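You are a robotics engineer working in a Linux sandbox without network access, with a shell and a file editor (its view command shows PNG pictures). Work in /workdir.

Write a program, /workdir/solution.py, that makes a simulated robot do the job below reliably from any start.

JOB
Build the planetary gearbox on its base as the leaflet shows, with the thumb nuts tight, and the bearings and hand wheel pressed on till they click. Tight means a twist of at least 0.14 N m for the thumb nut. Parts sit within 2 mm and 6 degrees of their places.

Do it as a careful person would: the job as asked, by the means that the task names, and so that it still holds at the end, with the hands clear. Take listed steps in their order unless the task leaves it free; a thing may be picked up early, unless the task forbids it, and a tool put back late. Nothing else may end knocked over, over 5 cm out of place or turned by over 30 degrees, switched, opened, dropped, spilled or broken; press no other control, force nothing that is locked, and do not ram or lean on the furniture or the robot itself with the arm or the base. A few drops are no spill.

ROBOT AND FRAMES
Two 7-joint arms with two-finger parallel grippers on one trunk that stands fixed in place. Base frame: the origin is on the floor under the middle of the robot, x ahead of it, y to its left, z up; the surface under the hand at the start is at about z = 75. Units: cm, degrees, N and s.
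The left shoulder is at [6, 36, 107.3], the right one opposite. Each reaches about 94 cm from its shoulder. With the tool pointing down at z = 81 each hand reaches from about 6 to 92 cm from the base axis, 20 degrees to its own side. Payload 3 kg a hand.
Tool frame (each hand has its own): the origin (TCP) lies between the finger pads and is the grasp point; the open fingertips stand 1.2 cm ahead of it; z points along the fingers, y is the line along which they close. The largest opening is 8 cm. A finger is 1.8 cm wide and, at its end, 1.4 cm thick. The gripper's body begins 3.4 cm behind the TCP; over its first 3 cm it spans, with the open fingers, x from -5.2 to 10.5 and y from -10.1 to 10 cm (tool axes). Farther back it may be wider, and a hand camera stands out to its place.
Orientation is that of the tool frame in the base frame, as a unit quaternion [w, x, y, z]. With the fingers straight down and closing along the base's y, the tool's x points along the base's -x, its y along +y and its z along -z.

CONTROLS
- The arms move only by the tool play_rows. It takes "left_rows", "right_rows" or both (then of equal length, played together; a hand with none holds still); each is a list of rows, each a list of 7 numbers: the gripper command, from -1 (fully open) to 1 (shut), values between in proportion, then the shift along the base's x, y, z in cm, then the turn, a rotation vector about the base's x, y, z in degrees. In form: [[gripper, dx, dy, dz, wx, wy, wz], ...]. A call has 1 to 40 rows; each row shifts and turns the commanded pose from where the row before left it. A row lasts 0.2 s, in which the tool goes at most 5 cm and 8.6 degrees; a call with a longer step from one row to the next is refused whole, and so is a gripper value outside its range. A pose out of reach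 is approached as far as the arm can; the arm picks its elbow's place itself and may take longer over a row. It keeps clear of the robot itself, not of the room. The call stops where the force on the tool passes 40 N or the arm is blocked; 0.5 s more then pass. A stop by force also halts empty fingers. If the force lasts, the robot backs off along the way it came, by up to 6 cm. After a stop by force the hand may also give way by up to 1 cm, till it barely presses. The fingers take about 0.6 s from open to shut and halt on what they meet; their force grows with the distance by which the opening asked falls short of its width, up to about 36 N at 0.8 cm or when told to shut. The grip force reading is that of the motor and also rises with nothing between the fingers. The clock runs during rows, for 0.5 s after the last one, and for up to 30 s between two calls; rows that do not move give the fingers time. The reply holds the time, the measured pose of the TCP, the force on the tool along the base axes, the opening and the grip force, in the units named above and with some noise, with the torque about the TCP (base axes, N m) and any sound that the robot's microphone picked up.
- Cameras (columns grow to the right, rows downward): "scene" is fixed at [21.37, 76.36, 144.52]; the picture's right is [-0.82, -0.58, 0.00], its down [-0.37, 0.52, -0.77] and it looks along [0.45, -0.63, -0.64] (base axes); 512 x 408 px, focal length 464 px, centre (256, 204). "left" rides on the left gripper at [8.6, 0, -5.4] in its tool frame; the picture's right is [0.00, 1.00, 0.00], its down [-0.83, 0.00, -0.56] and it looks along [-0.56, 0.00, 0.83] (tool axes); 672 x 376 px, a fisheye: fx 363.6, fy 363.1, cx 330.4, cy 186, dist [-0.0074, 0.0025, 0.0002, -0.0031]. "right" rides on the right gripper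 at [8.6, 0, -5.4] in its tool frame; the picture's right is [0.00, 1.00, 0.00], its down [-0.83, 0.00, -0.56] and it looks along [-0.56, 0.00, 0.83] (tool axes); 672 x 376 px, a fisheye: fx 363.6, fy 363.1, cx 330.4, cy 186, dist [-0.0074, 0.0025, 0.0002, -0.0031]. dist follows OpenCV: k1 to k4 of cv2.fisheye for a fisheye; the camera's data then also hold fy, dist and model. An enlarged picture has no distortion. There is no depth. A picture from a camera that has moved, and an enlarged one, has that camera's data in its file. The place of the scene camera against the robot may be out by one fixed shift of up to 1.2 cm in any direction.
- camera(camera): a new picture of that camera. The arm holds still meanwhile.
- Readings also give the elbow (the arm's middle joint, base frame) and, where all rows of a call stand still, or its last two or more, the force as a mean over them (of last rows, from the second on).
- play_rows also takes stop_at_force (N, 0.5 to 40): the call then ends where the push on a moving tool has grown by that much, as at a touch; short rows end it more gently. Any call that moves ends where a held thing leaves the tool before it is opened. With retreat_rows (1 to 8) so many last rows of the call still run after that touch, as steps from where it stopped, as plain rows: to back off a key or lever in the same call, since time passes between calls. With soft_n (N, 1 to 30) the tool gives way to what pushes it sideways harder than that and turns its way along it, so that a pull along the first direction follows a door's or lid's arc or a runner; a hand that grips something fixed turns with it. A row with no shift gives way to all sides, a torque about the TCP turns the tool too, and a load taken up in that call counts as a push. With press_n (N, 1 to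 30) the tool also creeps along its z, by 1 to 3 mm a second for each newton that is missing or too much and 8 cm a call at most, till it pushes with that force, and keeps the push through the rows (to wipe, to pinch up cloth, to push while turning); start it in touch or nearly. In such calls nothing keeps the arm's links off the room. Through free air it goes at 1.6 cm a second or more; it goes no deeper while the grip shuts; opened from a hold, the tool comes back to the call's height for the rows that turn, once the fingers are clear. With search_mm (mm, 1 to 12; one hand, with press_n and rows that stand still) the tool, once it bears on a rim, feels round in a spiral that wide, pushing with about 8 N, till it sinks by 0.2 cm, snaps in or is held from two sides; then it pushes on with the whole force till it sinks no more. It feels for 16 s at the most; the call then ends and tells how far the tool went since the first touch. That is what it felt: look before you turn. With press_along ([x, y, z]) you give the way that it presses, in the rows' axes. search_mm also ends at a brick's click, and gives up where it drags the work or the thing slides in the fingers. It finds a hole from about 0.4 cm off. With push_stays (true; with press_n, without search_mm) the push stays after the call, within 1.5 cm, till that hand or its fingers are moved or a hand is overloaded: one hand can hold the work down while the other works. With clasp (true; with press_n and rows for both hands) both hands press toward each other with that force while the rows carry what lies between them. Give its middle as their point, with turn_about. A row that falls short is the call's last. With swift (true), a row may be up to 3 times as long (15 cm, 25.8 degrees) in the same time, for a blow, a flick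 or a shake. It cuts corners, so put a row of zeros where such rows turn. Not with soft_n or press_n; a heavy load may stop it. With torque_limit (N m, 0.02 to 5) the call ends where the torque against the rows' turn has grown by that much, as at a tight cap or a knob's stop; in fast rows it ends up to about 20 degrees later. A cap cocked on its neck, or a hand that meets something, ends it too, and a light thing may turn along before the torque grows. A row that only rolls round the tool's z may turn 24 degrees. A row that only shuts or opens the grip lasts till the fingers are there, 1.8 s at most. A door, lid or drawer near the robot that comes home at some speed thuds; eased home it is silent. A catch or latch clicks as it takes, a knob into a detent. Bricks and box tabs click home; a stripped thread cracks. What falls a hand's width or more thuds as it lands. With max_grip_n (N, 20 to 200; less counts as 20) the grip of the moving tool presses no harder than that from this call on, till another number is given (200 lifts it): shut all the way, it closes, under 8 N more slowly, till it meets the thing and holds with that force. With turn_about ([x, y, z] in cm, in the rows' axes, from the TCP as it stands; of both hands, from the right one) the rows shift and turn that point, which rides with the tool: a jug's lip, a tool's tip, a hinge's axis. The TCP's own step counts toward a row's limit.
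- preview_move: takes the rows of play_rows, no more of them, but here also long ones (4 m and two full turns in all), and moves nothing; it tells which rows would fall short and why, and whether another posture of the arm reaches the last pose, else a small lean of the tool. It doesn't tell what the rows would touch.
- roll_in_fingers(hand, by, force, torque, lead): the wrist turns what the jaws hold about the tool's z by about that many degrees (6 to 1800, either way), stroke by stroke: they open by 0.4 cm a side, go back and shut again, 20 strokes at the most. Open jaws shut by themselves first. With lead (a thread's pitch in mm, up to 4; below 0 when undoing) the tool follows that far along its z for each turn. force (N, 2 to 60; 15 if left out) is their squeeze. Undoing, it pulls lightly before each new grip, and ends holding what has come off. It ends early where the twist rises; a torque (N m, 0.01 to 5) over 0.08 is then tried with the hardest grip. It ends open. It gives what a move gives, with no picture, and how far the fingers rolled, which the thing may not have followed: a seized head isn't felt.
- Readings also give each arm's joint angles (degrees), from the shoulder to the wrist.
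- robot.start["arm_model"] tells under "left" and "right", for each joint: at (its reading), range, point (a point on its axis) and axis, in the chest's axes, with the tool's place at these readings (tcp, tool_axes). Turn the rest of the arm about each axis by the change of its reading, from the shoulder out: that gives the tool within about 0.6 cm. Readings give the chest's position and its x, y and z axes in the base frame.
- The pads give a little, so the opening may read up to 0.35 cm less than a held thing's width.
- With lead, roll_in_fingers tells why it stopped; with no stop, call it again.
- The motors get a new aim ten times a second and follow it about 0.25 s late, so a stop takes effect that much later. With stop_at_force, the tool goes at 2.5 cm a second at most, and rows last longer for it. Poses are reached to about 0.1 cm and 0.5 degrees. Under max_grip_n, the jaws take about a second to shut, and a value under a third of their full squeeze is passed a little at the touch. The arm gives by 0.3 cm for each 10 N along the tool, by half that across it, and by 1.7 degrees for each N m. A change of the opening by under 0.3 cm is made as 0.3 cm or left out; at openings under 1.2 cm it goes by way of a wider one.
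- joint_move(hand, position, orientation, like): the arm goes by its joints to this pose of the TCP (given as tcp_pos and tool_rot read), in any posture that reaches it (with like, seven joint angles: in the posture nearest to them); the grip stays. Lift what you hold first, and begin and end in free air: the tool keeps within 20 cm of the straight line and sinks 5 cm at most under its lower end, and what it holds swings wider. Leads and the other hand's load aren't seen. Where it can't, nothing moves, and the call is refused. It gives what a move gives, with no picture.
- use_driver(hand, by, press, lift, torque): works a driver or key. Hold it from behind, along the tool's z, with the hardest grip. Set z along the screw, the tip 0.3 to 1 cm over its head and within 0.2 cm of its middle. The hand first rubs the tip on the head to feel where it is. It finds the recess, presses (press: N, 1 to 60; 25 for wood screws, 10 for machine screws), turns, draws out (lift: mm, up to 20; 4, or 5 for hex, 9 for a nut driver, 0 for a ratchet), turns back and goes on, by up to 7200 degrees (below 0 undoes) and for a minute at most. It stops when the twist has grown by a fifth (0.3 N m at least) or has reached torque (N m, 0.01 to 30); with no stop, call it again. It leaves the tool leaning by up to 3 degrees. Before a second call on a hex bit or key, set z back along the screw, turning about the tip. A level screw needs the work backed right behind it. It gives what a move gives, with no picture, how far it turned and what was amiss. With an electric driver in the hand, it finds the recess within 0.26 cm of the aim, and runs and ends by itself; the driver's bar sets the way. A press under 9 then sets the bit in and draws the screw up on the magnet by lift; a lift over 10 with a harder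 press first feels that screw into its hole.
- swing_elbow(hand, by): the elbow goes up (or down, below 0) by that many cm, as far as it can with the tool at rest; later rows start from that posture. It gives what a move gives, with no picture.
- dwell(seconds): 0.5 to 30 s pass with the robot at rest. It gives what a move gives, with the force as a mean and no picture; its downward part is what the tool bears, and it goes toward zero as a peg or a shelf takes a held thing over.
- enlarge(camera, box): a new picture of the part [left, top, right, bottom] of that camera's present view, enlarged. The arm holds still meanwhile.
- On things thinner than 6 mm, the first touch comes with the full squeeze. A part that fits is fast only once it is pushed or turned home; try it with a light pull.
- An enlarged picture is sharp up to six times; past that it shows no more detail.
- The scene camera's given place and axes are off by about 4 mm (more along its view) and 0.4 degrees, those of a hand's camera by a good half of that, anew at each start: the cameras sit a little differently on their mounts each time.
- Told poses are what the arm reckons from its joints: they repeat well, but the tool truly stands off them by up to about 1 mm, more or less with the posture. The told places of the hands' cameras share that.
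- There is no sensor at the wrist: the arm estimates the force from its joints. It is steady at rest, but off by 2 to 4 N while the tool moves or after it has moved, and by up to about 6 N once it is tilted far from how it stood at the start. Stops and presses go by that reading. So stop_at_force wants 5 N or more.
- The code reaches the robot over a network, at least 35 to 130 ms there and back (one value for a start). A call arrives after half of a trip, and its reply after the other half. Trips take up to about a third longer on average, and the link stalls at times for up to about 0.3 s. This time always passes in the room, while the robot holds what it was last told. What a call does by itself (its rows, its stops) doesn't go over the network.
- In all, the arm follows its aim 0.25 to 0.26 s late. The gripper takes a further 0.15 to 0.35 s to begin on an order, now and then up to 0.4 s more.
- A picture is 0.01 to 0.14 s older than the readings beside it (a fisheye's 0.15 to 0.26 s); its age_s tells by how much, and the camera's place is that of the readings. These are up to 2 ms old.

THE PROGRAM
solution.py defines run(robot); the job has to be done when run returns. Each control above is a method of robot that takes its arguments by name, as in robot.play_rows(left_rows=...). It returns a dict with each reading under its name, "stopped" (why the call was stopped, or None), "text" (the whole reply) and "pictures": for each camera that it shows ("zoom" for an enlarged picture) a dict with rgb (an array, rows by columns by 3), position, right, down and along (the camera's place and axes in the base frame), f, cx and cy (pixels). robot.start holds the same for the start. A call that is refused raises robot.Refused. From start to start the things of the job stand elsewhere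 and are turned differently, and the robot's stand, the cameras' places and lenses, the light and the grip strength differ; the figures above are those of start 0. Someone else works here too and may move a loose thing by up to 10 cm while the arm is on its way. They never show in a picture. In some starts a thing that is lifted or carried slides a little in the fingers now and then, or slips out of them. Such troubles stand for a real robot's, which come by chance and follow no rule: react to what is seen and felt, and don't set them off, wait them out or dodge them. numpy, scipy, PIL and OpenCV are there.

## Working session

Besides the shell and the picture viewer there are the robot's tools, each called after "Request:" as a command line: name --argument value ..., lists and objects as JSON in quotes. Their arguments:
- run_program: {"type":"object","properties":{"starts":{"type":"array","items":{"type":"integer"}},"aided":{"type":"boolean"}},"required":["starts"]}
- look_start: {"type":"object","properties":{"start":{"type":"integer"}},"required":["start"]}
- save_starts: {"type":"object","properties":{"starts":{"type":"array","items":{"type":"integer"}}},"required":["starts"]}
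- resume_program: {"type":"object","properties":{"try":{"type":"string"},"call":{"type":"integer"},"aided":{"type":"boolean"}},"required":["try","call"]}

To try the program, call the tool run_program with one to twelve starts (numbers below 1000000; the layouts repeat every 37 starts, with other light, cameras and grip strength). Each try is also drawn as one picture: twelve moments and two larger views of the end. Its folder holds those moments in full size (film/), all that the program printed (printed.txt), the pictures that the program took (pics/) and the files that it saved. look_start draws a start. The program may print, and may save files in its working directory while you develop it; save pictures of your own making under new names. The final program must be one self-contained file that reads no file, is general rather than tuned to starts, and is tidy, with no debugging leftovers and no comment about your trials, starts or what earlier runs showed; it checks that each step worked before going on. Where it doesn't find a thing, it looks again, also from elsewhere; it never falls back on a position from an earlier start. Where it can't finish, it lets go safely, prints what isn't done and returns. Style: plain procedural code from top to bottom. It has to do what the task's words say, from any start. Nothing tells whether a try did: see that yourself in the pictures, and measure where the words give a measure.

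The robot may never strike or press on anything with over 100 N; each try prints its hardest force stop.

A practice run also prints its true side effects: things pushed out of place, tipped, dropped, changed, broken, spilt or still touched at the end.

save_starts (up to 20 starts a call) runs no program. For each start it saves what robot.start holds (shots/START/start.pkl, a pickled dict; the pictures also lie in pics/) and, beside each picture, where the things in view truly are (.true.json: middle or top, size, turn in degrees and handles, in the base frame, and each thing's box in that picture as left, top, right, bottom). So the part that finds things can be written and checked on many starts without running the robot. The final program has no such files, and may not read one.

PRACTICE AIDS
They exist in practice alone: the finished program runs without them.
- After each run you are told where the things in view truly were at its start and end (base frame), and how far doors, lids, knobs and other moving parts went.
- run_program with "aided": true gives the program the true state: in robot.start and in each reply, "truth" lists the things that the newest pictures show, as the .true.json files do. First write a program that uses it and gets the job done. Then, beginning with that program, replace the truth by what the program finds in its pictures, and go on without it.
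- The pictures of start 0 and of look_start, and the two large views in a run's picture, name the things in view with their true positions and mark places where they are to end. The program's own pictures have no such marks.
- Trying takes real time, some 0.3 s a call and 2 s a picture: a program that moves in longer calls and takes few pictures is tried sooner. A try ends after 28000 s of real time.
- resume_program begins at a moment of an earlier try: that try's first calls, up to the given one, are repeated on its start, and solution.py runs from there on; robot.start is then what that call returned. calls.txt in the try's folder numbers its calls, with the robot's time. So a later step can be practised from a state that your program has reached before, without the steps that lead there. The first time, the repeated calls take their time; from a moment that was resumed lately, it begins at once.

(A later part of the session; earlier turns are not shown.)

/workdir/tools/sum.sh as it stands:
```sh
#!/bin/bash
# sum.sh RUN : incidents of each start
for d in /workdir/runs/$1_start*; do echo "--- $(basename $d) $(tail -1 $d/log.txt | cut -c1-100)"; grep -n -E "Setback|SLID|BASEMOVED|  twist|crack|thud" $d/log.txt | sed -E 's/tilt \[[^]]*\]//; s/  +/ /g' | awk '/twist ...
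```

Request:
run_program --starts '[111,112,113,114,116,118,119,122,123,125,127,130]'

```text
start 111: the program ran to its end; ended at 2386 s after 1691 calls; force stops 0; side effects: none; picture: runs/031_start111/film.png
truly, at the start (base frame, cm): gearbox base middle [81.6, 14.0, 79.4], turned -20.0 degrees; output carrier middle [74.4, 32.2, 76.9], turned -97.0 degrees; upper carrier middle [74.4, -2.4, 76.4], turned 73.0 degrees; planet gear middle [65.3, 39.2, 76.0], turned -97.0 degrees; planet gear middle [64.8, 34.8, 76.0], turned -80.0 degrees; planet gear middle [64.3, 30.3, 76.0], turned -63.0 degrees; ring gear middle [75.4, 42.6, 76.0], turned -97.0 degrees; planet gear middle [66.0, 2.0, 76.0], turned -90.0 degrees; planet gear middle [66.0, -2.5, 76.0], turned -73.0 degrees; planet gear middle [66.0, -7.0, 76.0], turned -56.0 degrees; ring gear middle [75.7, -11.5, 76.0], turned -90.0 degrees; sun gear middle [65.8, 43.7, 76.5], turned -97.0 degrees; input gear middle [66.0, -11.5, 77.5], turned -90.0 degrees; spacer ring middle [76.6, 53.1, 76.0], turned -97.0 degrees; gearbox cover middle [75.7, -22.0, 75.9], turned -90.0 degrees; large bearing middle [66.4, 48.2, 75.8], turned -97.0 degrees
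truly, at the end (base frame, cm): gearbox base middle [78.7, 17.0, 79.4], turned -48.0 degrees; output carrier middle [78.7, 17.0, 78.0], turned -165.0 degrees; upper carrier middle [78.7, 17.0, 80.6], turned 65.0 degrees; planet gear middle [77.2, 17.4, 78.9], turned -80.0 degrees; planet gear middle [79.9, 18.1, 78.9], turned -41.0 degrees; planet gear middle [79.1, 15.4, 78.9], turned -82.0 degrees; ring gear middle [78.8, 16.3, 79.0], turned -168.0 degrees; planet gear middle [77.3, 17.7, 81.2], turned -22.0 degrees; planet gear middle [78.9, 15.4, 81.2], turned -65.0 degrees; planet gear middle [80.1, 17.9, 81.2], turned 96.0 degrees; ring gear middle [78.8, 16.3, 81.3], turned -168.0 degrees; sun gear middle [78.7, 17.0, 79.4], turned -111.0 degrees; input gear middle [78.7, 16.9, 82.7], turned -146.0 degrees; spacer ring middle [78.9, 16.3, 80.1], turned -168.0 degrees; gearbox cover middle [78.9, 16.3, 82.4], turned -168.0 degrees; large bearing middle [78.7, 17.0, 76.9], turned -154.0 degrees
Setback: the spacer ring is not where it was
Setback: the fingers met something beside the thumb nut
Setback: the left hand met something as it turned
Setback: the left hand met something as it turned
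The gearbox is built.

start 112: the program ran to its end; ended at 1863 s after 1292 calls; force stops 0; side effects: none; picture: runs/031_start112/film.png
truly, at the start (base frame, cm): gearbox base middle [73.6, 3.7, 79.4], turned -94.0 degrees; output carrier middle [75.5, 21.1, 76.9], turned -87.0 degrees; upper carrier middle [75.8, -11.0, 76.4], turned -90.0 degrees; planet gear middle [65.4, 26.6, 76.0], turned -87.0 degrees; planet gear middle [65.6, 22.1, 76.0], turned -70.0 degrees; planet gear middle [65.9, 17.6, 76.0], turned -53.0 degrees; ring gear middle [74.8, 31.6, 76.0], turned -87.0 degrees; planet gear middle [66.0, -8.0, 76.0], turned -90.0 degrees; planet gear middle [69.4, -13.1, 76.0], turned 166.0 degrees; planet gear middle [66.0, -17.0, 76.0], turned -56.0 degrees; ring gear middle [75.7, -21.5, 76.0], turned -90.0 degrees; sun gear middle [65.2, 31.1, 76.5], turned -87.0 degrees; input gear middle [83.3, -26.1, 77.1], turned -136.0 degrees; spacer ring middle [74.3, 42.1, 76.0], turned -87.0 degrees; gearbox cover middle [75.7, -32.0, 75.9], turned -90.0 degrees; large bearing middle [65.0, 35.6, 75.8], turned -87.0 degrees
truly, at the end (base frame, cm): gearbox base middle [73.4, 3.7, 79.4], turned -95.0 degrees; output carrier middle [73.4, 3.7, 78.0], turned -93.0 degrees; upper carrier middle [73.4, 3.7, 80.6], turned -127.0 degrees; planet gear middle [72.5, 2.4, 78.9], turned 153.0 degrees; planet gear middle [75.0, 3.6, 78.9], turned -44.0 degrees; planet gear middle [72.7, 5.2, 78.9], turned -49.0 degrees; ring gear middle [74.1, 3.7, 79.0], turned -95.0 degrees; planet gear middle [74.7, 2.7, 81.2], turned 19.0 degrees; planet gear middle [71.9, 3.1, 81.2], turned -63.0 degrees; planet gear middle [73.6, 5.3, 81.2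], turned -23.0 degrees; ring gear middle [74.1, 3.7, 81.3], turned -96.0 degrees; sun gear middle [73.4, 3.7, 79.4], turned -124.0 degrees; input gear middle [73.4, 3.7, 82.7], turned 149.0 degrees; spacer ring middle [74.1, 3.7, 80.1], turned -96.0 degrees; gearbox cover middle [74.1, 3.6, 82.4], turned -96.0 degrees; large bearing middle [73.4, 3.7, 76.9], turned -112.0 degrees
The gearbox is built.

start 113: the program ran to its end; ended at 1937 s after 1296 calls; force stops 0; side effects: none; picture: runs/031_start113/film.png
truly, at the start (base frame, cm): gearbox base middle [77.8, 3.4, 79.4], turned 96.0 degrees; output carrier middle [74.5, 19.5, 76.9], turned -87.0 degrees; upper carrier middle [77.7, -12.1, 76.4], turned 47.0 degrees; planet gear middle [64.5, 25.0, 76.0], turned -87.0 degrees; planet gear middle [64.7, 20.5, 76.0], turned -70.0 degrees; planet gear middle [64.9, 16.0, 76.0], turned -53.0 degrees; ring gear middle [73.9, 30.0, 76.0], turned -87.0 degrees; planet gear middle [66.0, -8.0, 76.0], turned -90.0 degrees; planet gear middle [68.6, -12.7, 76.0], turned -100.0 degrees; planet gear middle [66.0, -17.0, 76.0], turned -56.0 degrees; ring gear middle [75.7, -21.5, 76.0], turned -90.0 degrees; sun gear middle [64.3, 29.5, 76.5], turned -87.0 degrees; input gear middle [66.0, -21.5, 77.5], turned -90.0 degrees; spacer ring middle [73.4, 40.5, 76.0], turned -87.0 degrees; gearbox cover middle [75.7, -32.0, 75.9], turned -90.0 degrees; large bearing middle [64.1, 34.0, 75.8], turned -87.0 degrees
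truly, at the end (base frame, cm): gearbox base middle [74.7, 2.7, 79.4], turned 63.0 degrees; output carrier middle [74.7, 2.7, 78.0], turned -52.0 degrees; upper carrier middle [74.7, 2.8, 80.6], turned 61.0 degrees; planet gear middle [74.9, 1.1, 78.9], turned -178.0 degrees; planet gear middle [76.0, 3.7, 78.9], turned -19.0 degrees; planet gear middle [73.3, 3.3, 78.9], turned -13.0 degrees; ring gear middle [75.3, 3.1, 79.0], turned -57.0 degrees; planet gear middle [73.3, 3.6, 81.2], turned -36.0 degrees; planet gear middle [74.7, 1.2, 81.2], turned -115.0 degrees; planet gear middle [76.1, 3.7, 81.2], turned 26.0 degrees; ring gear middle [75.3, 3.1, 81.3], turned -57.0 degrees; sun gear middle [74.7, 2.8, 79.4], turned -28.0 degrees; input gear middle [74.8, 2.7, 82.7], turned -111.0 degrees; spacer ring middle [74.8, 2.1, 80.1], turned -177.0 degrees; gearbox cover middle [75.3, 3.1, 82.4], turned -57.0 degrees; large bearing middle [74.7, 2.7, 76.9], turned -75.0 degrees
Setback: the left hand met something as it turned
The gearbox is built.

start 114: the program ran to its end; ended at 1709 s after 1177 calls; force stops 1, the hardest at 40 N; side effects: none; picture: runs/031_start114/film.png
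truly, at the start (base frame, cm): gearbox base middle [72.3, 11.5, 79.4], turned 171.0 degrees; output carrier middle [69.9, 26.3, 76.9], turned -93.0 degrees; upper carrier middle [69.6, -5.2, 76.4], turned 148.0 degrees; planet gear middle [60.4, 32.8, 76.0], turned -93.0 degrees; planet gear middle [60.2, 28.3, 76.0], turned -76.0 degrees; planet gear middle [59.9, 23.8, 76.0], turned -59.0 degrees; ring gear middle [70.3, 36.8, 76.0], turned -93.0 degrees; planet gear middle [61.0, -3.0, 76.0], turned -90.0 degrees; planet gear middle [61.0, -7.5, 76.0], turned -73.0 degrees; planet gear middle [62.9, -15.7, 76.0], turned -96.0 degrees; ring gear middle [70.7, -16.5, 76.0], turned -90.0 degrees; sun gear middle [60.7, 37.3, 76.5], turned -93.0 degrees; input gear middle [61.5, -19.2, 77.5], turned 83.0 degrees; spacer ring middle [70.9, 47.2, 76.0], turned -93.0 degrees; gearbox cover middle [72.7, -27.6, 75.9], turned -89.0 degrees; large bearing middle [61.0, 41.8, 75.8], turned -93.0 degrees
truly, at the end (base frame, cm): gearbox base middle [72.3, 11.4, 79.4], turned 170.0 degrees; output carrier middle [72.3, 11.4, 78.0], turned -66.0 degrees; upper carrier middle [72.3, 11.4, 80.6], turned 137.0 degrees; planet gear middle [73.8, 12.0, 78.9], turned -66.0 degrees; planet gear middle [71.0, 12.3, 78.9], turned -107.0 degrees; planet gear middle [72.1, 9.7, 78.9], turned -109.0 degrees; ring gear middle [72.2, 10.7, 79.0], turned 170.0 degrees; planet gear middle [71.2, 10.2, 81.2], turned -114.0 degrees; planet gear middle [74.0, 11.0, 81.2], turned 7.0 degrees; planet gear middle [71.9, 12.9, 81.2], turned -75.0 degrees; ring gear middle [72.9, 11.6, 81.3], turned -70.0 degrees; sun gear middle [72.3, 11.4, 79.4], turned -129.0 degrees; input gear middle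 [72.4, 11.4, 82.7], turned 46.0 degrees; spacer ring middle [73.0, 11.6, 80.1], turned -70.0 degrees; gearbox cover middle [72.9, 11.6, 82.4], turned -70.0 degrees; large bearing middle [72.3, 11.4, 76.9], turned -175.0 degrees
The gearbox is built.

start 116: the program ran to its end; ended at 1887 s after 1266 calls; force stops 0; side effects: none; picture: runs/031_start116/film.png
truly, at the start (base frame, cm): gearbox base middle [75.6, 4.5, 79.4], turned 84.0 degrees; output carrier middle [77.4, 19.9, 76.9], turned -89.0 degrees; upper carrier middle [75.8, -11.0, 76.4], turned -90.0 degrees; planet gear middle [67.5, 25.8, 76.0], turned -89.0 degrees; planet gear middle [67.6, 21.3, 76.0], turned -72.0 degrees; planet gear middle [67.6, 16.8, 76.0], turned -55.0 degrees; ring gear middle [77.2, 30.4, 76.0], turned -89.0 degrees; planet gear middle [66.0, -8.0, 76.0], turned -90.0 degrees; planet gear middle [67.2, -16.3, 76.0], turned 100.0 degrees; planet gear middle [77.5, -39.3, 75.6], turned -175.0 degrees; ring gear middle [77.0, -19.6, 76.0], turned 176.0 degrees; sun gear middle [67.5, 30.3, 76.5], turned -89.0 degrees; input gear middle [66.0, -21.5, 77.5], turned -90.0 degrees; spacer ring middle [77.0, 40.9, 76.0], turned -89.0 degrees; gearbox cover middle [75.7, -32.0, 75.9], turned -90.0 degrees; large bearing middle [67.4, 34.8, 75.8], turned -89.0 degrees
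truly, at the end (base frame, cm): gearbox base middle [73.8, 4.1, 79.4], turned 81.0 degrees; output carrier middle [73.8, 4.1, 78.0], turned -35.0 degrees; upper carrier middle [73.9, 4.1, 80.6], turned -12.0 degrees; planet gear middle [74.5, 2.6, 78.9], turned -159.0 degrees; planet gear middle [74.8, 5.4, 78.9], turned 3.0 degrees; planet gear middle [72.3, 4.2, 78.9], turned -40.0 degrees; ring gear middle [74.3, 4.6, 79.0], turned -39.0 degrees; planet gear middle [74.3, 5.7, 81.2], turned 38.0 degrees; planet gear middle [72.3, 3.6, 81.2], turned 163.0 degrees; planet gear middle [75.1, 3.0, 81.2], turned 36.0 degrees; ring gear middle [74.1, 3.4, 81.3], turned -159.0 degrees; sun gear middle [73.9, 4.1, 79.4], turned -11.0 degrees; input gear middle [73.9, 4.1, 82.7], turned -87.0 degrees; spacer ring middle [74.1, 3.4, 80.1], turned -159.0 degrees; gearbox cover middle [74.3, 4.6, 82.4], turned -39.0 degrees; large bearing middle [73.8, 4.1, 76.9], turned -57.0 degrees
Setback: the planet is not where it was
The gearbox is built.

start 118: the program ran to its end; ended at 1835 s after 1267 calls; force stops 0; side effects: none; picture: runs/031_start118/film.png
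truly, at the start (base frame, cm): gearbox base middle [75.5, 15.3, 79.4], turned -102.0 degrees; output carrier middle [72.9, 33.8, 76.9], turned -90.0 degrees; upper carrier middle [70.8, -1.0, 76.4], turned -90.0 degrees; planet gear middle [63.1, 39.7, 76.0], turned -90.0 degrees; planet gear middle [63.1, 35.2, 76.0], turned -73.0 degrees; planet gear middle [63.2, 30.7, 76.0], turned -56.0 degrees; ring gear middle [72.7, 44.3, 76.0], turned -90.0 degrees; planet gear middle [61.0, 2.0, 76.0], turned -90.0 degrees; planet gear middle [61.0, -2.5, 76.0], turned -73.0 degrees; planet gear middle [61.0, -7.0, 76.0], turned -56.0 degrees; ring gear middle [70.7, -11.5, 76.0], turned -90.0 degrees; sun gear middle [63.1, 44.2, 76.5], turned -90.0 degrees; input gear middle [65.5, -2.7, 77.5], turned -57.0 degrees; spacer ring middle [72.6, 54.8, 76.0], turned -90.0 degrees; gearbox cover middle [70.7, -22.0, 75.9], turned -90.0 degrees; large bearing middle [63.0, 48.8, 75.8], turned -90.0 degrees
truly, at the end (base frame, cm): gearbox base middle [75.5, 15.0, 79.4], turned -103.0 degrees; output carrier middle [75.5, 15.0, 78.0], turned 142.0 degrees; upper carrier middle [75.5, 15.0, 80.6], turned -113.0 degrees; planet gear middle [74.5, 13.7, 78.9], turned -22.0 degrees; planet gear middle [74.9, 16.5, 78.9], turned -140.0 degrees; planet gear middle [77.1, 14.8, 78.9], turned -140.0 degrees; ring gear middle [75.0, 14.5, 79.0], turned 137.0 degrees; planet gear middle [77.0, 14.4, 81.2], turned -29.0 degrees; planet gear middle [75.3, 16.6, 81.2], turned -72.0 degrees; planet gear middle [74.3, 14.1, 81.2], turned 50.0 degrees; ring gear middle [76.2, 14.9, 81.3], turned -102.0 degrees; sun gear middle [75.5, 15.0, 79.4], turned 161.0 degrees; input gear middle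 [75.5, 15.0, 82.7], turned -96.0 degrees; spacer ring middle [76.2, 14.8, 80.1], turned -102.0 degrees; gearbox cover middle [75.3, 15.6, 82.4], turned 17.0 degrees; large bearing middle [75.5, 15.0, 76.9], turned 158.0 degrees
The gearbox is built.

start 119: the program ran to its end; ended at 2190 s after 1504 calls; force stops 0; side effects: none; picture: runs/031_start119/film.png
truly, at the start (base frame, cm): gearbox base middle [79.5, 5.9, 79.4], turned -87.0 degrees; output carrier middle [76.4, 24.0, 76.9], turned -90.0 degrees; upper carrier middle [71.4, -10.5, 76.4], turned -84.0 degrees; planet gear middle [66.6, 30.0, 76.0], turned -90.0 degrees; planet gear middle [66.6, 25.5, 76.0], turned -73.0 degrees; planet gear middle [66.6, 21.0, 76.0], turned -56.0 degrees; ring gear middle [76.3, 34.5, 76.0], turned -90.0 degrees; planet gear middle [66.0, -8.0, 76.0], turned -90.0 degrees; planet gear middle [83.3, -33.1, 75.6], turned -40.0 degrees; planet gear middle [66.0, -17.0, 76.0], turned -56.0 degrees; ring gear middle [77.3, -19.6, 76.0], turned 9.0 degrees; sun gear middle [66.7, 34.5, 76.5], turned -90.0 degrees; input gear middle [66.0, -21.5, 77.5], turned -90.0 degrees; spacer ring middle [76.4, 45.0, 76.0], turned -90.0 degrees; gearbox cover middle [75.7, -32.0, 75.9], turned -90.0 degrees; large bearing middle [66.7, 39.0, 75.8], turned -90.0 degrees
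truly, at the end (base frame, cm): gearbox base middle [76.1, 8.6, 79.4], turned -85.0 degrees; output carrier middle [76.1, 8.6, 78.0], turned -82.0 degrees; upper carrier middle [76.1, 8.6, 80.6], turned 33.0 degrees; planet gear middle [75.4, 7.1, 78.9], turned 158.0 degrees; planet gear middle [77.6, 8.8, 78.9], turned -120.0 degrees; planet gear middle [75.1, 9.9, 78.9], turned -41.0 degrees; ring gear middle [76.7, 8.7, 79.0], turned -85.0 degrees; planet gear middle [75.2, 9.9, 81.2], turned -72.0 degrees; planet gear middle [77.7, 8.7, 81.2], turned 9.0 degrees; planet gear middle [75.3, 7.2, 81.2], turned -112.0 degrees; ring gear middle [75.7, 9.2, 81.3], turned 35.0 degrees; sun gear middle [76.1, 8.6, 79.4], turned -144.0 degrees; input gear middle [76.1, 8.6, 82.7], turned -123.0 degrees; spacer ring middle [76.7, 8.7, 80.1], turned -85.0 degrees; gearbox cover middle [76.7, 8.7, 82.4], turned -85.0 degrees; large bearing middle [76.1, 8.6, 76.9], turned 174.0 degrees
Setback: the planet is not where it was
Setback: there is no room for the fingers on the gearbox
The gearbox is built.

start 122: the program ran to its end; ended at 1858 s after 1284 calls; force stops 0; side effects: none; picture: runs/031_start122/film.png
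truly, at the start (base frame, cm): gearbox base middle [75.8, 13.9, 79.4], turned 11.0 degrees; output carrier middle [69.7, 33.2, 76.9], turned -94.0 degrees; upper carrier middle [71.0, -2.1, 76.4], turned -90.0 degrees; planet gear middle [60.3, 39.8, 76.0], turned -94.0 degrees; planet gear middle [60.0, 35.3, 76.0], turned -77.0 degrees; planet gear middle [59.7, 30.8, 76.0], turned -60.0 degrees; ring gear middle [70.2, 43.7, 76.0], turned -94.0 degrees; planet gear middle [61.2, 0.8, 76.0], turned -90.0 degrees; planet gear middle [61.2, -3.7, 76.0], turned -73.0 degrees; planet gear middle [62.9, -8.9, 76.0], turned 86.0 degrees; ring gear middle [71.2, -11.5, 76.0], turned 20.0 degrees; sun gear middle [60.6, 44.3, 76.5], turned -94.0 degrees; input gear middle [61.2, -12.7, 77.5], turned -90.0 degrees; spacer ring middle [70.9, 54.2, 76.0], turned -94.0 degrees; gearbox cover middle [72.4, -23.2, 75.9], turned -150.0 degrees; large bearing middle [60.9, 48.8, 75.8], turned -94.0 degrees
truly, at the end (base frame, cm): gearbox base middle [75.9, 13.9, 79.4], turned 11.0 degrees; output carrier middle [75.9, 13.9, 78.0], turned -107.0 degrees; upper carrier middle [75.9, 13.9, 80.6], turned 14.0 degrees; planet gear middle [74.7, 12.7, 78.9], turned -26.0 degrees; planet gear middle [75.5, 15.5, 78.9], turned -143.0 degrees; planet gear middle [77.4, 13.4, 78.9], turned -27.0 degrees; ring gear middle [76.5, 13.6, 79.0], turned -109.0 degrees; planet gear middle [75.5, 15.4, 81.2], turned -104.0 degrees; planet gear middle [74.8, 12.8, 81.2], turned 15.0 degrees; planet gear middle [77.4, 13.4, 81.2], turned 131.0 degrees; ring gear middle [75.8, 14.5, 81.3], turned 11.0 degrees; sun gear middle [75.9, 13.9, 79.4], turned -166.0 degrees; input gear middle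 [75.9, 13.9, 82.7], turned -46.0 degrees; spacer ring middle [76.5, 13.6, 80.1], turned -109.0 degrees; gearbox cover middle [76.5, 13.7, 82.4], turned -109.0 degrees; large bearing middle [75.9, 13.9, 76.9], turned -93.0 degrees
The gearbox is built.

start 123: the program ran to its end; ended at 1970 s after 1319 calls; force stops 0; side effects: none; picture: runs/031_start123/film.png
truly, at the start (base frame, cm): gearbox base middle [73.6, 10.3, 79.4], turned 111.0 degrees; output carrier middle [74.0, 25.9, 76.9], turned -93.0 degrees; upper carrier middle [75.2, -7.9, 76.4], turned 69.0 degrees; planet gear middle [64.5, 32.4, 76.0], turned -93.0 degrees; planet gear middle [64.3, 27.9, 76.0], turned -76.0 degrees; planet gear middle [64.1, 23.4, 76.0], turned -59.0 degrees; ring gear middle [74.4, 36.4, 76.0], turned -93.0 degrees; planet gear middle [66.0, -3.0, 76.0], turned -90.0 degrees; planet gear middle [66.1, -6.2, 76.0], turned -99.0 degrees; planet gear middle [82.8, -19.5, 75.6], turned 152.0 degrees; ring gear middle [75.7, -16.5, 76.0], turned -90.0 degrees; sun gear middle [64.7, 36.9, 76.5], turned -93.0 degrees; input gear middle [66.0, -16.5, 77.5], turned -90.0 degrees; spacer ring middle [74.9, 46.9, 76.0], turned -93.0 degrees; gearbox cover middle [76.8, -26.3, 75.9], turned 93.0 degrees; large bearing middle [64.9, 41.4, 75.8], turned -93.0 degrees
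truly, at the end (base frame, cm): gearbox base middle [73.7, 10.2, 79.4], turned 106.0 degrees; output carrier middle [73.7, 10.2, 78.0], turned -9.0 degrees; upper carrier middle [73.8, 10.3, 80.6], turned 138.0 degrees; planet gear middle [75.0, 9.2, 78.9], turned -138.0 degrees; planet gear middle [74.0, 11.9, 78.9], turned -174.0 degrees; planet gear middle [72.2, 9.7, 78.9], turned 24.0 degrees; ring gear middle [74.2, 9.8, 79.0], turned -134.0 degrees; planet gear middle [72.7, 9.1, 81.2], turned 9.0 degrees; planet gear middle [75.4, 9.9, 81.2], turned -71.0 degrees; planet gear middle [73.3, 11.9, 81.2], turned 132.0 degrees; ring gear middle [74.2, 9.8, 81.3], turned -134.0 degrees; sun gear middle [73.8, 10.3, 79.4], turned 139.0 degrees; input gear middle [73.8, 10.2, 82.7], turned -72.0 degrees; spacer ring middle [74.2, 9.8, 80.1], turned -134.0 degrees; gearbox cover middle [73.1, 10.1, 82.4], turned 105.0 degrees; large bearing middle [73.7, 10.2, 76.9], turned -118.0 degrees
The gearbox is built.

start 125: the program ran to its end; ended at 1990 s after 1397 calls; force stops 0; side effects: none; picture: runs/031_start125/film.png
truly, at the start (base frame, cm): gearbox base middle [75.4, 15.3, 79.4], turned 84.0 degrees; output carrier middle [77.3, 31.4, 76.9], turned -87.0 degrees; upper carrier middle [76.0, -3.2, 76.4], turned 66.0 degrees; planet gear middle [67.2, 36.8, 76.0], turned -87.0 degrees; planet gear middle [67.4, 32.3, 76.0], turned -70.0 degrees; planet gear middle [67.7, 27.8, 76.0], turned -53.0 degrees; ring gear middle [76.6, 41.8, 76.0], turned -87.0 degrees; planet gear middle [66.0, 2.0, 76.0], turned -90.0 degrees; planet gear middle [67.5, -3.2, 76.0], turned 1.0 degrees; planet gear middle [66.0, -7.0, 76.0], turned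 -56.0 degrees; ring gear middle [75.7, -11.5, 76.0], turned -90.0 degrees; sun gear middle [66.9, 41.3, 76.5], turned -87.0 degrees; input gear middle [69.2, -15.4, 77.5], turned -117.0 degrees; spacer ring middle [76.0, 52.3, 76.0], turned -87.0 degrees; gearbox cover middle [75.7, -22.0, 75.9], turned -90.0 degrees; large bearing middle [66.7, 45.8, 75.8], turned -87.0 degrees
truly, at the end (base frame, cm): gearbox base middle [75.1, 15.2, 79.4], turned 81.0 degrees; output carrier middle [75.2, 15.2, 78.0], turned -32.0 degrees; upper carrier middle [75.2, 15.3, 80.6], turned 106.0 degrees; planet gear middle [75.9, 13.8, 78.9], turned -166.0 degrees; planet gear middle [76.0, 16.6, 78.9], turned -3.0 degrees; planet gear middle [73.6, 15.3, 78.9], turned 1.0 degrees; ring gear middle [75.4, 14.6, 79.0], turned -159.0 degrees; planet gear middle [73.7, 14.8, 81.2], turned 2.0 degrees; planet gear middle [76.4, 14.2, 81.2], turned 42.0 degrees; planet gear middle [75.6, 16.8, 81.2], turned -119.0 degrees; ring gear middle [75.6, 15.7, 81.3], turned -39.0 degrees; sun gear middle [75.2, 15.3, 79.4], turned -163.0 degrees; input gear middle [75.2, 15.2, 82.7], turned -130.0 degrees; spacer ring middle [75.4, 14.6, 80.1], turned -159.0 degrees; gearbox cover middle [75.6, 15.7, 82.4], turned -39.0 degrees; large bearing middle [75.1, 15.2, 76.9], turned -145.0 degrees
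Setback: the bearing is not where it was
The gearbox is built.

start 127: the program ran to its end; ended at 2765 s after 1710 calls; force stops 0; side effects: none; picture: runs/031_start127/film.png
truly, at the start (base frame, cm): gearbox base middle [80.3, 10.6, 79.4], turned -10.0 degrees; output carrier middle [84.3, 28.6, 76.9], turned -89.0 degrees; upper carrier middle [85.8, -6.0, 76.4], turned -90.0 degrees; planet gear middle [74.4, 34.4, 76.0], turned -89.0 degrees; planet gear middle [74.5, 29.9, 76.0], turned -72.0 degrees; planet gear middle [74.6, 25.4, 76.0], turned -55.0 degrees; ring gear middle [84.0, 39.1, 76.0], turned -89.0 degrees; planet gear middle [76.0, -3.0, 76.0], turned -90.0 degrees; planet gear middle [76.0, -16.8, 76.0], turned 47.0 degrees; planet gear middle [80.0, -8.3, 76.0], turned -5.0 degrees; ring gear middle [85.7, -16.5, 76.0], turned -90.0 degrees; sun gear middle [74.3, 38.9, 76.5], turned -89.0 degrees; input gear middle [93.0, -29.8, 77.1], turned -140.0 degrees; spacer ring middle [83.8, 49.6, 76.0], turned -89.0 degrees; gearbox cover middle [85.7, -27.0, 75.9], turned -90.0 degrees; large bearing middle [74.3, 43.4, 75.8], turned -89.0 degrees
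truly, at the end (base frame, cm): gearbox base middle [77.6, 12.9, 79.4], turned -19.0 degrees; output carrier middle [77.6, 12.9, 78.0], turned -14.0 degrees; upper carrier middle [77.7, 12.8, 80.6], turned -143.0 degrees; planet gear middle [76.1, 12.4, 78.9], turned -59.0 degrees; planet gear middle [78.8, 11.7, 78.9], turned -98.0 degrees; planet gear middle [78.0, 14.4, 78.9], turned -99.0 degrees; ring gear middle [78.1, 12.4, 79.0], turned -139.0 degrees; planet gear middle [78.6, 11.5, 81.2], turned -82.0 degrees; planet gear middle [76.1, 12.6, 81.2], turned 0.0 degrees; planet gear middle [78.3, 14.3, 81.2], turned -119.0 degrees; ring gear middle [77.9, 13.5, 81.3], turned -19.0 degrees; sun gear middle [77.6, 12.8, 79.4], turned 129.0 degrees; input gear middle [77.7, 12.8, 82.7], turned 171.0 degrees; spacer ring middle [78.1, 12.3, 80.1], turned -139.0 degrees; gearbox cover middle [77.9, 13.5, 82.4], turned -20.0 degrees; large bearing middle [77.6, 12.9, 76.9], turned 177.0 degrees
Setback: the bearing slipped out of the fingers
Setback: the bearing does not sit at its place
Setback: the planet is not where it was
Setback: the bearing slipped out of the fingers
Setback: the bearing does not sit at its place
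The gearbox is built.

start 130: the program ran to its end; ended at 2006 s after 1348 calls; force stops 0; side effects: none; picture: runs/031_start130/film.png
truly, at the start (base frame, cm): gearbox base middle [76.9, 13.9, 79.4], turned -77.0 degrees; output carrier middle [81.4, 29.5, 76.9], turned -91.0 degrees; upper carrier middle [77.4, -1.7, 76.4], turned -81.0 degrees; planet gear middle [71.7, 35.6, 76.0], turned -91.0 degrees; planet gear middle [71.6, 31.1, 76.0], turned -74.0 degrees; planet gear middle [71.6, 26.6, 76.0], turned -57.0 degrees; ring gear middle [81.4, 40.0, 76.0], turned -91.0 degrees; planet gear middle [71.0, 2.0, 76.0], turned -90.0 degrees; planet gear middle [88.1, -16.4, 75.6], turned -5.0 degrees; planet gear middle [82.3, -18.5, 76.0], turned 14.0 degrees; ring gear middle [80.7, -11.5, 76.0], turned -90.0 degrees; sun gear middle [71.7, 40.1, 76.5], turned -91.0 degrees; input gear middle [71.0, -11.5, 77.5], turned -90.0 degrees; spacer ring middle [81.5, 50.5, 76.0], turned -91.0 degrees; gearbox cover middle [74.5, -23.1, 75.9], turned -8.0 degrees; large bearing middle [71.8, 44.6, 75.8], turned -91.0 degrees
truly, at the end (base frame, cm): gearbox base middle [76.6, 13.7, 79.4], turned -78.0 degrees; output carrier middle [76.6, 13.6, 78.0], turned 167.0 degrees; upper carrier middle [76.6, 13.6, 80.6], turned -100.0 degrees; planet gear middle [75.4, 14.7, 78.9], turned -116.0 degrees; planet gear middle [76.2, 12.1, 78.9], turned 6.0 degrees; planet gear middle [78.1, 14.1, 78.9], turned 50.0 degrees; ring gear middle [76.4, 13.0, 79.0], turned 163.0 degrees; planet gear middle [78.2, 13.3, 81.2], turned 17.0 degrees; planet gear middle [75.5, 12.4, 81.2], turned 141.0 degrees; planet gear middle [76.1, 15.2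, 81.2], turned 57.0 degrees; ring gear middle [77.2, 13.7, 81.3], turned -78.0 degrees; sun gear middle [76.6, 13.6, 79.4], turned -97.0 degrees; input gear middle [76.6, 13.6, 82.7], turned -159.0 degrees; spacer ring middle [77.3, 13.8, 80.1], turned -78.0 degrees; gearbox cover middle [77.2, 13.8, 82.4], turned -78.0 degrees; large bearing middle [76.6, 13.7, 76.9], turned -178.0 degrees
The gearbox is built.
```

```bash
cd /workdir; tools/sum.sh 031 10 | cut -c1-170; echo; awk '/STEP 16/{p=1} p' runs/031_start113/log.txt | cut -c1-330 | grep -v -E "^  (located|held|grip|approach|inserted)|^pick|^      " | head -90
```

```text
--- 031_start111 The gearbox is built.
13: base base [78.54 15. 75. ] yaw 62.9 s 0.89 [ 0.16 -0.42 0.02] dbg_0068 BASEMOVED
154:Setback: the spacer ring is not where it was
332:Setback: the fingers met something beside the thumb nut
428:Setback: the left hand met something as it turned
431: base base [79.31 16.91 75. ] yaw 50.4 s 0.91 [0.83 1.8 0.02] dbg_1452 BASEMOVED
441:Setback: the left hand met something as it turned
444: base base [80.91 17.58 74.99] yaw 41.5 s 0.93 [ 1.6 0.67 -0.01] dbg_1522 BASEMOVED
455: base base [78.86 17.19 74.88] yaw 42.1 s 0.79 [ 0.24 0.38 -0.02] dbg_1591 BASEMOVED
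   twists -0.15 0.28 0.21 0.32 0.05 0.13 0.29 0.26 0.17 0.12 0.10 0.25 0.12 0.25 0.27 0.13 0.29 0.29
--- 031_start112 The gearbox is built.
292: held thumb nut [64.77 39.98 78.22] yaw 5.0 s 0.65 moved [-0.17 -0.05 0.14] [ 0.3 1. -0. ] w 2.05 dbg_0727 SLID
   twists 0.09 0.20 0.17 0.15 0.11 0.21 0.16 0.20 0.15
--- 031_start113 The gearbox is built.
13: base base [73.86 3.02 74.96] yaw 170.0 s 0.91 [ 0.02 -1.01 -0.01] dbg_0068 BASEMOVED
123: held sun gear [64.15 29.66 78.61] yaw -88.1 s 0.84 moved [ 0.13 -0.01 -0.19] [-0.1 0.3 0.6] w 0.78 dbg_0339 SLID
127: held sun gear [73.96 3.1 84.75] yaw 25.3 s 0.87 moved [-0.12 -0.05 0.24] [-0.4 0.8 -1.1] w 0.78 dbg_0344 SLID
353:Setback: the left hand met something as it turned
356: base base [74.68 2.63 74.96] yaw 153.3 s 0.86 [ 1.04 -0.31 -0.02] dbg_1044 BASEMOVED
   twists 0.23 0.26 0.25 0.15 0.22 0.21 0.32 0.32
--- 031_start114 The gearbox is built.
   twists 0.22 0.24 0.26 0.32 0.28 0.23
--- 031_start116 The gearbox is built.
89:Setback: the planet is not where it was
   twists 0.19 0.31 0.33 0.19 0.19 0.22
--- 031_start118 The gearbox is built.
   twists 0.34 0.21 0.31 0.26 0.27 0.21
--- 031_start119 The gearbox is built.
77:Setback: the planet is not where it was
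311:Setback: there is no room for the fingers on the gearbox
   twists 0.28 0.26 -0.06 0.19 0.10 0.21 0.26 0.16 0.19
--- 031_start122 The gearbox is built.
   twists 0.17 0.27 0.31 0.23 0.14 0.14 0.30 0.26
--- 031_start123 The gearbox is built.
   twists 0.30 0.23 -0.00 0.01 0.18 0.00 0.19 0.36 0.29 0.25
--- 031_start125 The gearbox is built.
284:Setback: the bearing is not where it was
   twists 0.26 0.34 0.29 0.22 0.07 0.25 0.21
--- 031_start127 The gearbox is built.
23: [102] >> stopped in row 10 (left hand): the held thing left the tool; the commanded pose is now the measured one | heard: thud
25:Setback: the bearing slipped out of the fingers
35:Setback: the bearing does not sit at its place
90:Setback: the planet is not where it was
167: held sun gear [76.77 12.34 85.05] yaw 138.5 s 0.88 moved [0.18 0.08 0.08] [-0.3 0.9 -0.2] w 0.8 dbg_0465 SLID
206: held spacer ring [76.96 12.12 84.63] yaw -39.9 s 0.77 moved [0.01 0.02 0.39] [-0.1 0.2 -0.1] w 5.84 dbg_0570 SLID
286: held ring gear [77.78 -5.72 77.1 ] yaw 19.6 s 0.86 moved [0.07 0.01 0.3 ] [0.3 0.1 0.1] w 5.84 dbg_0790 SLID
353:Setback: the bearing slipped out of the fingers
368:Setback: the bearing does not sit at its place
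463: base base [77.34 12.42 74.99] yaw 74.7 s 0.80 [0.38 0.41 0.03] dbg_1428 BASEMOVED
--- 031_start130 The gearbox is built.
174: held planet [78.74 14. 82.29] yaw 93.6 s 0.89 moved [-0.25 -0.02 0.04] [-0. 0.5 -0.1] w 1.76 dbg_0445 SLID
275: held cover [74.28 -2.55 76.89] yaw 30.2 s 0.93 moved [-0.01 -0.02 0.57] [ 0. -0. -0.2] w 5.81 dbg_0724 SLID
   twists 0.17 0.17 0.17 0.18 0.32 0.35

=== call 762 STEP 16 thumb nut t 1195.2 real 2473 cpu 289
  base base [74.06  3.09 75.02] yaw 170.4 tilt [ 0.1 -0. ] s 0.74 [0.19 0.04 0.07] dbg_0782 BASEMOVED
  base base [74.05  3.06 75.03] yaw 170.4 tilt [ 0.1 -0. ] s 0.79 [-0.   -0.03  0.02] dbg_0787 
=== call 804 STEP 16 thumb nut t 1246.7 real 2563 cpu 292
  base base [73.8   3.02 74.97] yaw 169.6 tilt [ 0.1 -0. ] s 0.71 [-0.25 -0.04 -0.07] dbg_0809 BASEMOVED
  SEAT thumb nut r 3.603 a 120.0 h 8.440 yaw -0.2 tilt 0.3 s 0.74 high 0.57
 3:0.18 3:0.19 3:0.23 3:0.30 240:0.17 240:0.11 240:0.15 240:0.17 240:0.09 240:0.11 240:0.08 [G 43 Fz 7.1 z 84.87] 40:0.07 40:0.19 40:0.20 40:0.21 40:0.15 40:-0.02 [Fz 9.6 z 84.80 w 2.02]
 [G 43 Fz 6.1 z 84.75] 40:0.17 40:0.06 40:0.05 40:0.16 40:0.37 [Fz 6.1 z 84.69 w 2.05]
 6:0.11 6:0.11 6:0.06 6:0.19 6:0.17 [G 42 Fz 7.3 z 84.80] 10:0.33 5:0.40 5:0.35 5:0.36 5:0.34 [Fz 8.3 z 84.85 w 2.02]
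  twist 0.23
 6:0.08 6:0.15 6:0.10 6:0.10 6:0.03 [G 43 Fz 8.5 z 84.81] 10:0.31 5:0.37 5:0.33 5:0.32 5:0.44 [Fz 8.8 z 84.87 w 2.02]
  twist 0.26
  base base [73.64  2.92 74.98] yaw 168.7 tilt [ 0.1 -0. ] s 0.78 [-0.17 -0.1   0.02] dbg_0903 
  SEAT thumb nut r 3.594 a 120.0 h 7.867 yaw -0.2 tilt 0.1 s 0.86 high -0.00
=== call 903 STEP 17 thumb nut t 1395.1 real 2961 cpu 295
  base base [73.64  2.93 74.89] yaw 168.9 tilt [ 0.1 -0. ] s 0.82 [ 0.    0.01 -0.1 ] dbg_0921 
  base base [73.63  2.89 74.98] yaw 168.9 tilt [ 0.1 -0. ] s 0.78 [-0.01 -0.04  0.09] dbg_0926 
=== call 937 STEP 17 thumb nut t 1441.0 real 3040 cpu 300
  base base [73.64  2.94 74.98] yaw 168.9 tilt [ 0.1 -0. ] s 0.86 [0.01 0.05 0.01] dbg_0941 
  SEAT thumb nut r 3.606 a -120.0 h 8.450 yaw 0.2 tilt 0.3 s 0.73 high 0.58
 3:0.21 3:0.28 3:0.26 3:0.24 240:0.12 240:0.21 240:0.10 240:0.16 240:0.12 240:0.06 240:0.11 [G 43 Fz 8.6 z 84.85] 40:0.15 40:-0.06 40:0.20 40:0.15 40:0.10 40:0.09 [Fz 4.5 z 84.75 w 2.05]
 [G 43 Fz 7.8 z 84.82] 40:0.06 40:0.11 40:0.24 40:0.10 40:0.36 [Fz 6.7 z 84.77 w 2.05]
 6:0.12 6:0.14 6:0.18 6:0.13 6:0.09 [G 43 Fz 5.8 z 84.83] 10:0.45 5:0.44 5:0.38 5:0.40 5:0.25 [Fz 6.6 z 84.87 w 2.03]
  twist 0.25
 6:0.07 6:0.22 6:0.02 6:0.09 6:0.10 [G 43 Fz 9.3 z 84.83] 10:0.12 5:0.20 5:0.29 5:0.27 5:0.37 [Fz 6.7 z 84.84 w 2.03]
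  twist 0.15
 [G 43 Fz 7.0 z 84.85] 40:0.26 40:0.24 40:-0.15    [1035] >> stopped in row 1 (left hand): the held thing left the tool; the commanded pose is now the measured one | 
    [1035] play: p [75.88  5.8  84.28] err [-0.13  0.15 -0.07] F [0.2, -0.1, -0.1] M [0.11, 0.13, 0.12] w 0.0 t 1579.6
Setback: the left hand met something as it turned
=== call 1037 BACKOFF t 1582.2 real 3521 cpu 302
=== call 1040 STEP 17 thumb nut t 1586.4 real 3536 cpu 302
  base base [74.68  2.63 74.96] yaw 153.3 tilt [ 0. -0.] s 0.86 [ 1.04 -0.31 -0.02] dbg_1044 BASEMOVED
  SEAT thumb nut r 3.603 a -119.9 h 7.850 yaw 0.2 tilt 0.1 s 0.69 high -0.02
 3:0.11 3:0.09 3:0.19 3:0.14 [G 43 Fz 7.6 z 84.82] 40:0.26 40:0.32 [Fz 6.5 z 84.84 w 2.03]
 6:0.02 6:-0.02 6:0.02 6:0.02 6:0.09 [G 43 Fz 7.5 z 84.86] 10:0.33 5:0.29 5:0.11 5:0.18 5:0.31 [Fz 7.0 z 84.84 w 2.02]
  twist 0.22
 6:0.06 6:0.10 6:0.07 6:0.13 6:0.27 [G 44 Fz 8.7 z 84.85] 10:0.30 5:0.41 5:0.31 5:0.25 5:0.41 [Fz 8.9 z 84.86 w 2.02]
  twist 0.21
  base base [74.74  2.65 74.92] yaw 152.6 tilt [ 0. -0.] s 0.75 [ 0.06  0.02 -0.04] dbg_1096 
  SEAT thumb nut r 3.598 a -119.7 h 7.894 yaw 0.2 tilt 0.1 s 0.81 high 0.02
=== call 1096 STEP 18 thumb nut t 1653.1 real 3686 cpu 310
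  base base [74.73  2.66 74.98] yaw 152.9 tilt [ 0. -0.] s 0.82 [-0.01  0.01  0.06] dbg_1114 
  base base [74.7   2.64 74.97] yaw 152.8 tilt [ 0. -0.] s 0.92 [-0.03 -0.02 -0.  ] dbg_1119 
=== call 1136 STEP 18 thumb nut t 1705.2 real 3777 cpu 313
  base base [74.69  2.69 74.93] yaw 152.5 tilt [ 0. -0.] s 0.79 [-0.02  0.05 -0.04] dbg_1140 
  SEAT thumb nut r 3.606 a -0.0 h 8.440 yaw 0.1 tilt 0.2 s 0.84 high 0.57
 3:0.18 3:0.10 3:0.14 3:-0.04 240:0.09 240:0.09 240:0.19 240:0.09 240:0.04 240:0.13 240:0.13 [G 43 Fz 8.2 z 84.81] 40:0.13 40:0.11 40:0.09 40:0.19 40:0.07 40:0.19 [Fz 6.7 z 84.75 w 2.05]
 [G 43 Fz 7.7 z 84.89] 40:0.08 40:0.10 40:0.12 40:0.11 40:0.27 [Fz 7.3 z 84.87 w 2.02]
 6:0.07 6:0.06 6:0.12 6:0.10 6:0.11 [G 43 Fz 9.5 z 84.84] 10:0.45 5:0.40 5:0.48 5:0.46 5:0.25 [Fz 7.0 z 84.85 w 2.02]
  twist 0.32
 6:0.14 6:0.06 6:-0.02 6:0.06 6:0.05 [G 43 Fz 7.3 z 84.85] 10:0.23 5:0.40 5:0.42 5:0.45 5:0.41 [Fz 8.5 z 84.86 w 2.03]
  twist 0.32
  base base [74.73  2.69 74.93] yaw 152.6 tilt [ 0. -0.] s 0.80 [ 0.04 -0.   -0.  ] dbg_1234 
  SEAT thumb nut r 3.618 a -0.0 h 7.854 yaw 0.1 tilt 0.3 s 0.88 high -0.01
=== call 1234 STEP 19 hand wheel t 1849.4 real 4204 cpu 316
  base base [74.89  2.7  74.98] yaw 152.9 tilt [ 0. -0.] s 0.85 [0.16 0.01 0.05] dbg_1254 
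  base base [74.88  2.71 74.98] yaw 152.9 tilt [ 0. -0.] s 0.85 [-0.01  0.    0.  ] dbg_1259 
=== call 1273 STEP 19 hand wheel t 1899.8 real 4289 cpu 319
  base base [74.66  2.72 74.94] yaw 153.0 tilt [ 0. -0.] s 0.77 [-0.23  0.01 -0.04] dbg_1278 BASEMOVED
  SEAT hand wheel r 0.017 a 120.3 h 8.729 yaw 0.3 tilt 0.3 s 0.83 high 0.23
    [1283] play: p [74.72  2.73 86.64] err [ 0.04 -0.01 -0.47] F [0.0, 1.7, 3.5] M [-0.18, 0.11, 0.0] w 0.0 t 1917.7
    [1284] play: p [74.74  2.73 86.61] err [ 0.06 -0.01 -0.5 ] F [-1.6, 2.3, 8.6] M [-0.16, 0.11, 0.02] w 0.0 t 1919.1
    [1285] play: p [74.72  2.71 86.59] err [ 0.04 -0.03 -0.52] F [-0.9, 2.9, 11.8] M [-0.13, 0.1, 0.02] w 0.0 t 1920.4
    [1286] play: p [74.69  2.73 86.59] err [ 0.01 -0.01 -0.52] F [0.1, 1.8, 13.1] M [-0.18, 0.05, 0.02] w 0.0 t 1921.8
    [1287] play: p [74.71  2.71 86.56] err [ 0.03 -0.03 -0.55] F [-0.7, 2.3, 16.2] M [-0.15, 0.06, 0.05] w 0.0 t 1923.2
    [1288] >> None | heard: snap
    [1288] play: p [74.72  2.71 86.49] err [ 0.04 -0.03 -0.62] F [-2.1, 2.9, 17.8] M [-0.08, 0.1, 0.03] w 0.0 t 1924.5
  base base [74.68  2.72 74.93] yaw 152.9 tilt [ 0. -0.] s 0.80 [ 0.02  0.01 -0.01] dbg_1294 
  SEAT hand wheel r 0.016 a 150.8 h 8.641 yaw 0.3 tilt 0.3 s 0.80 high 0.14
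The gearbox is built.
```

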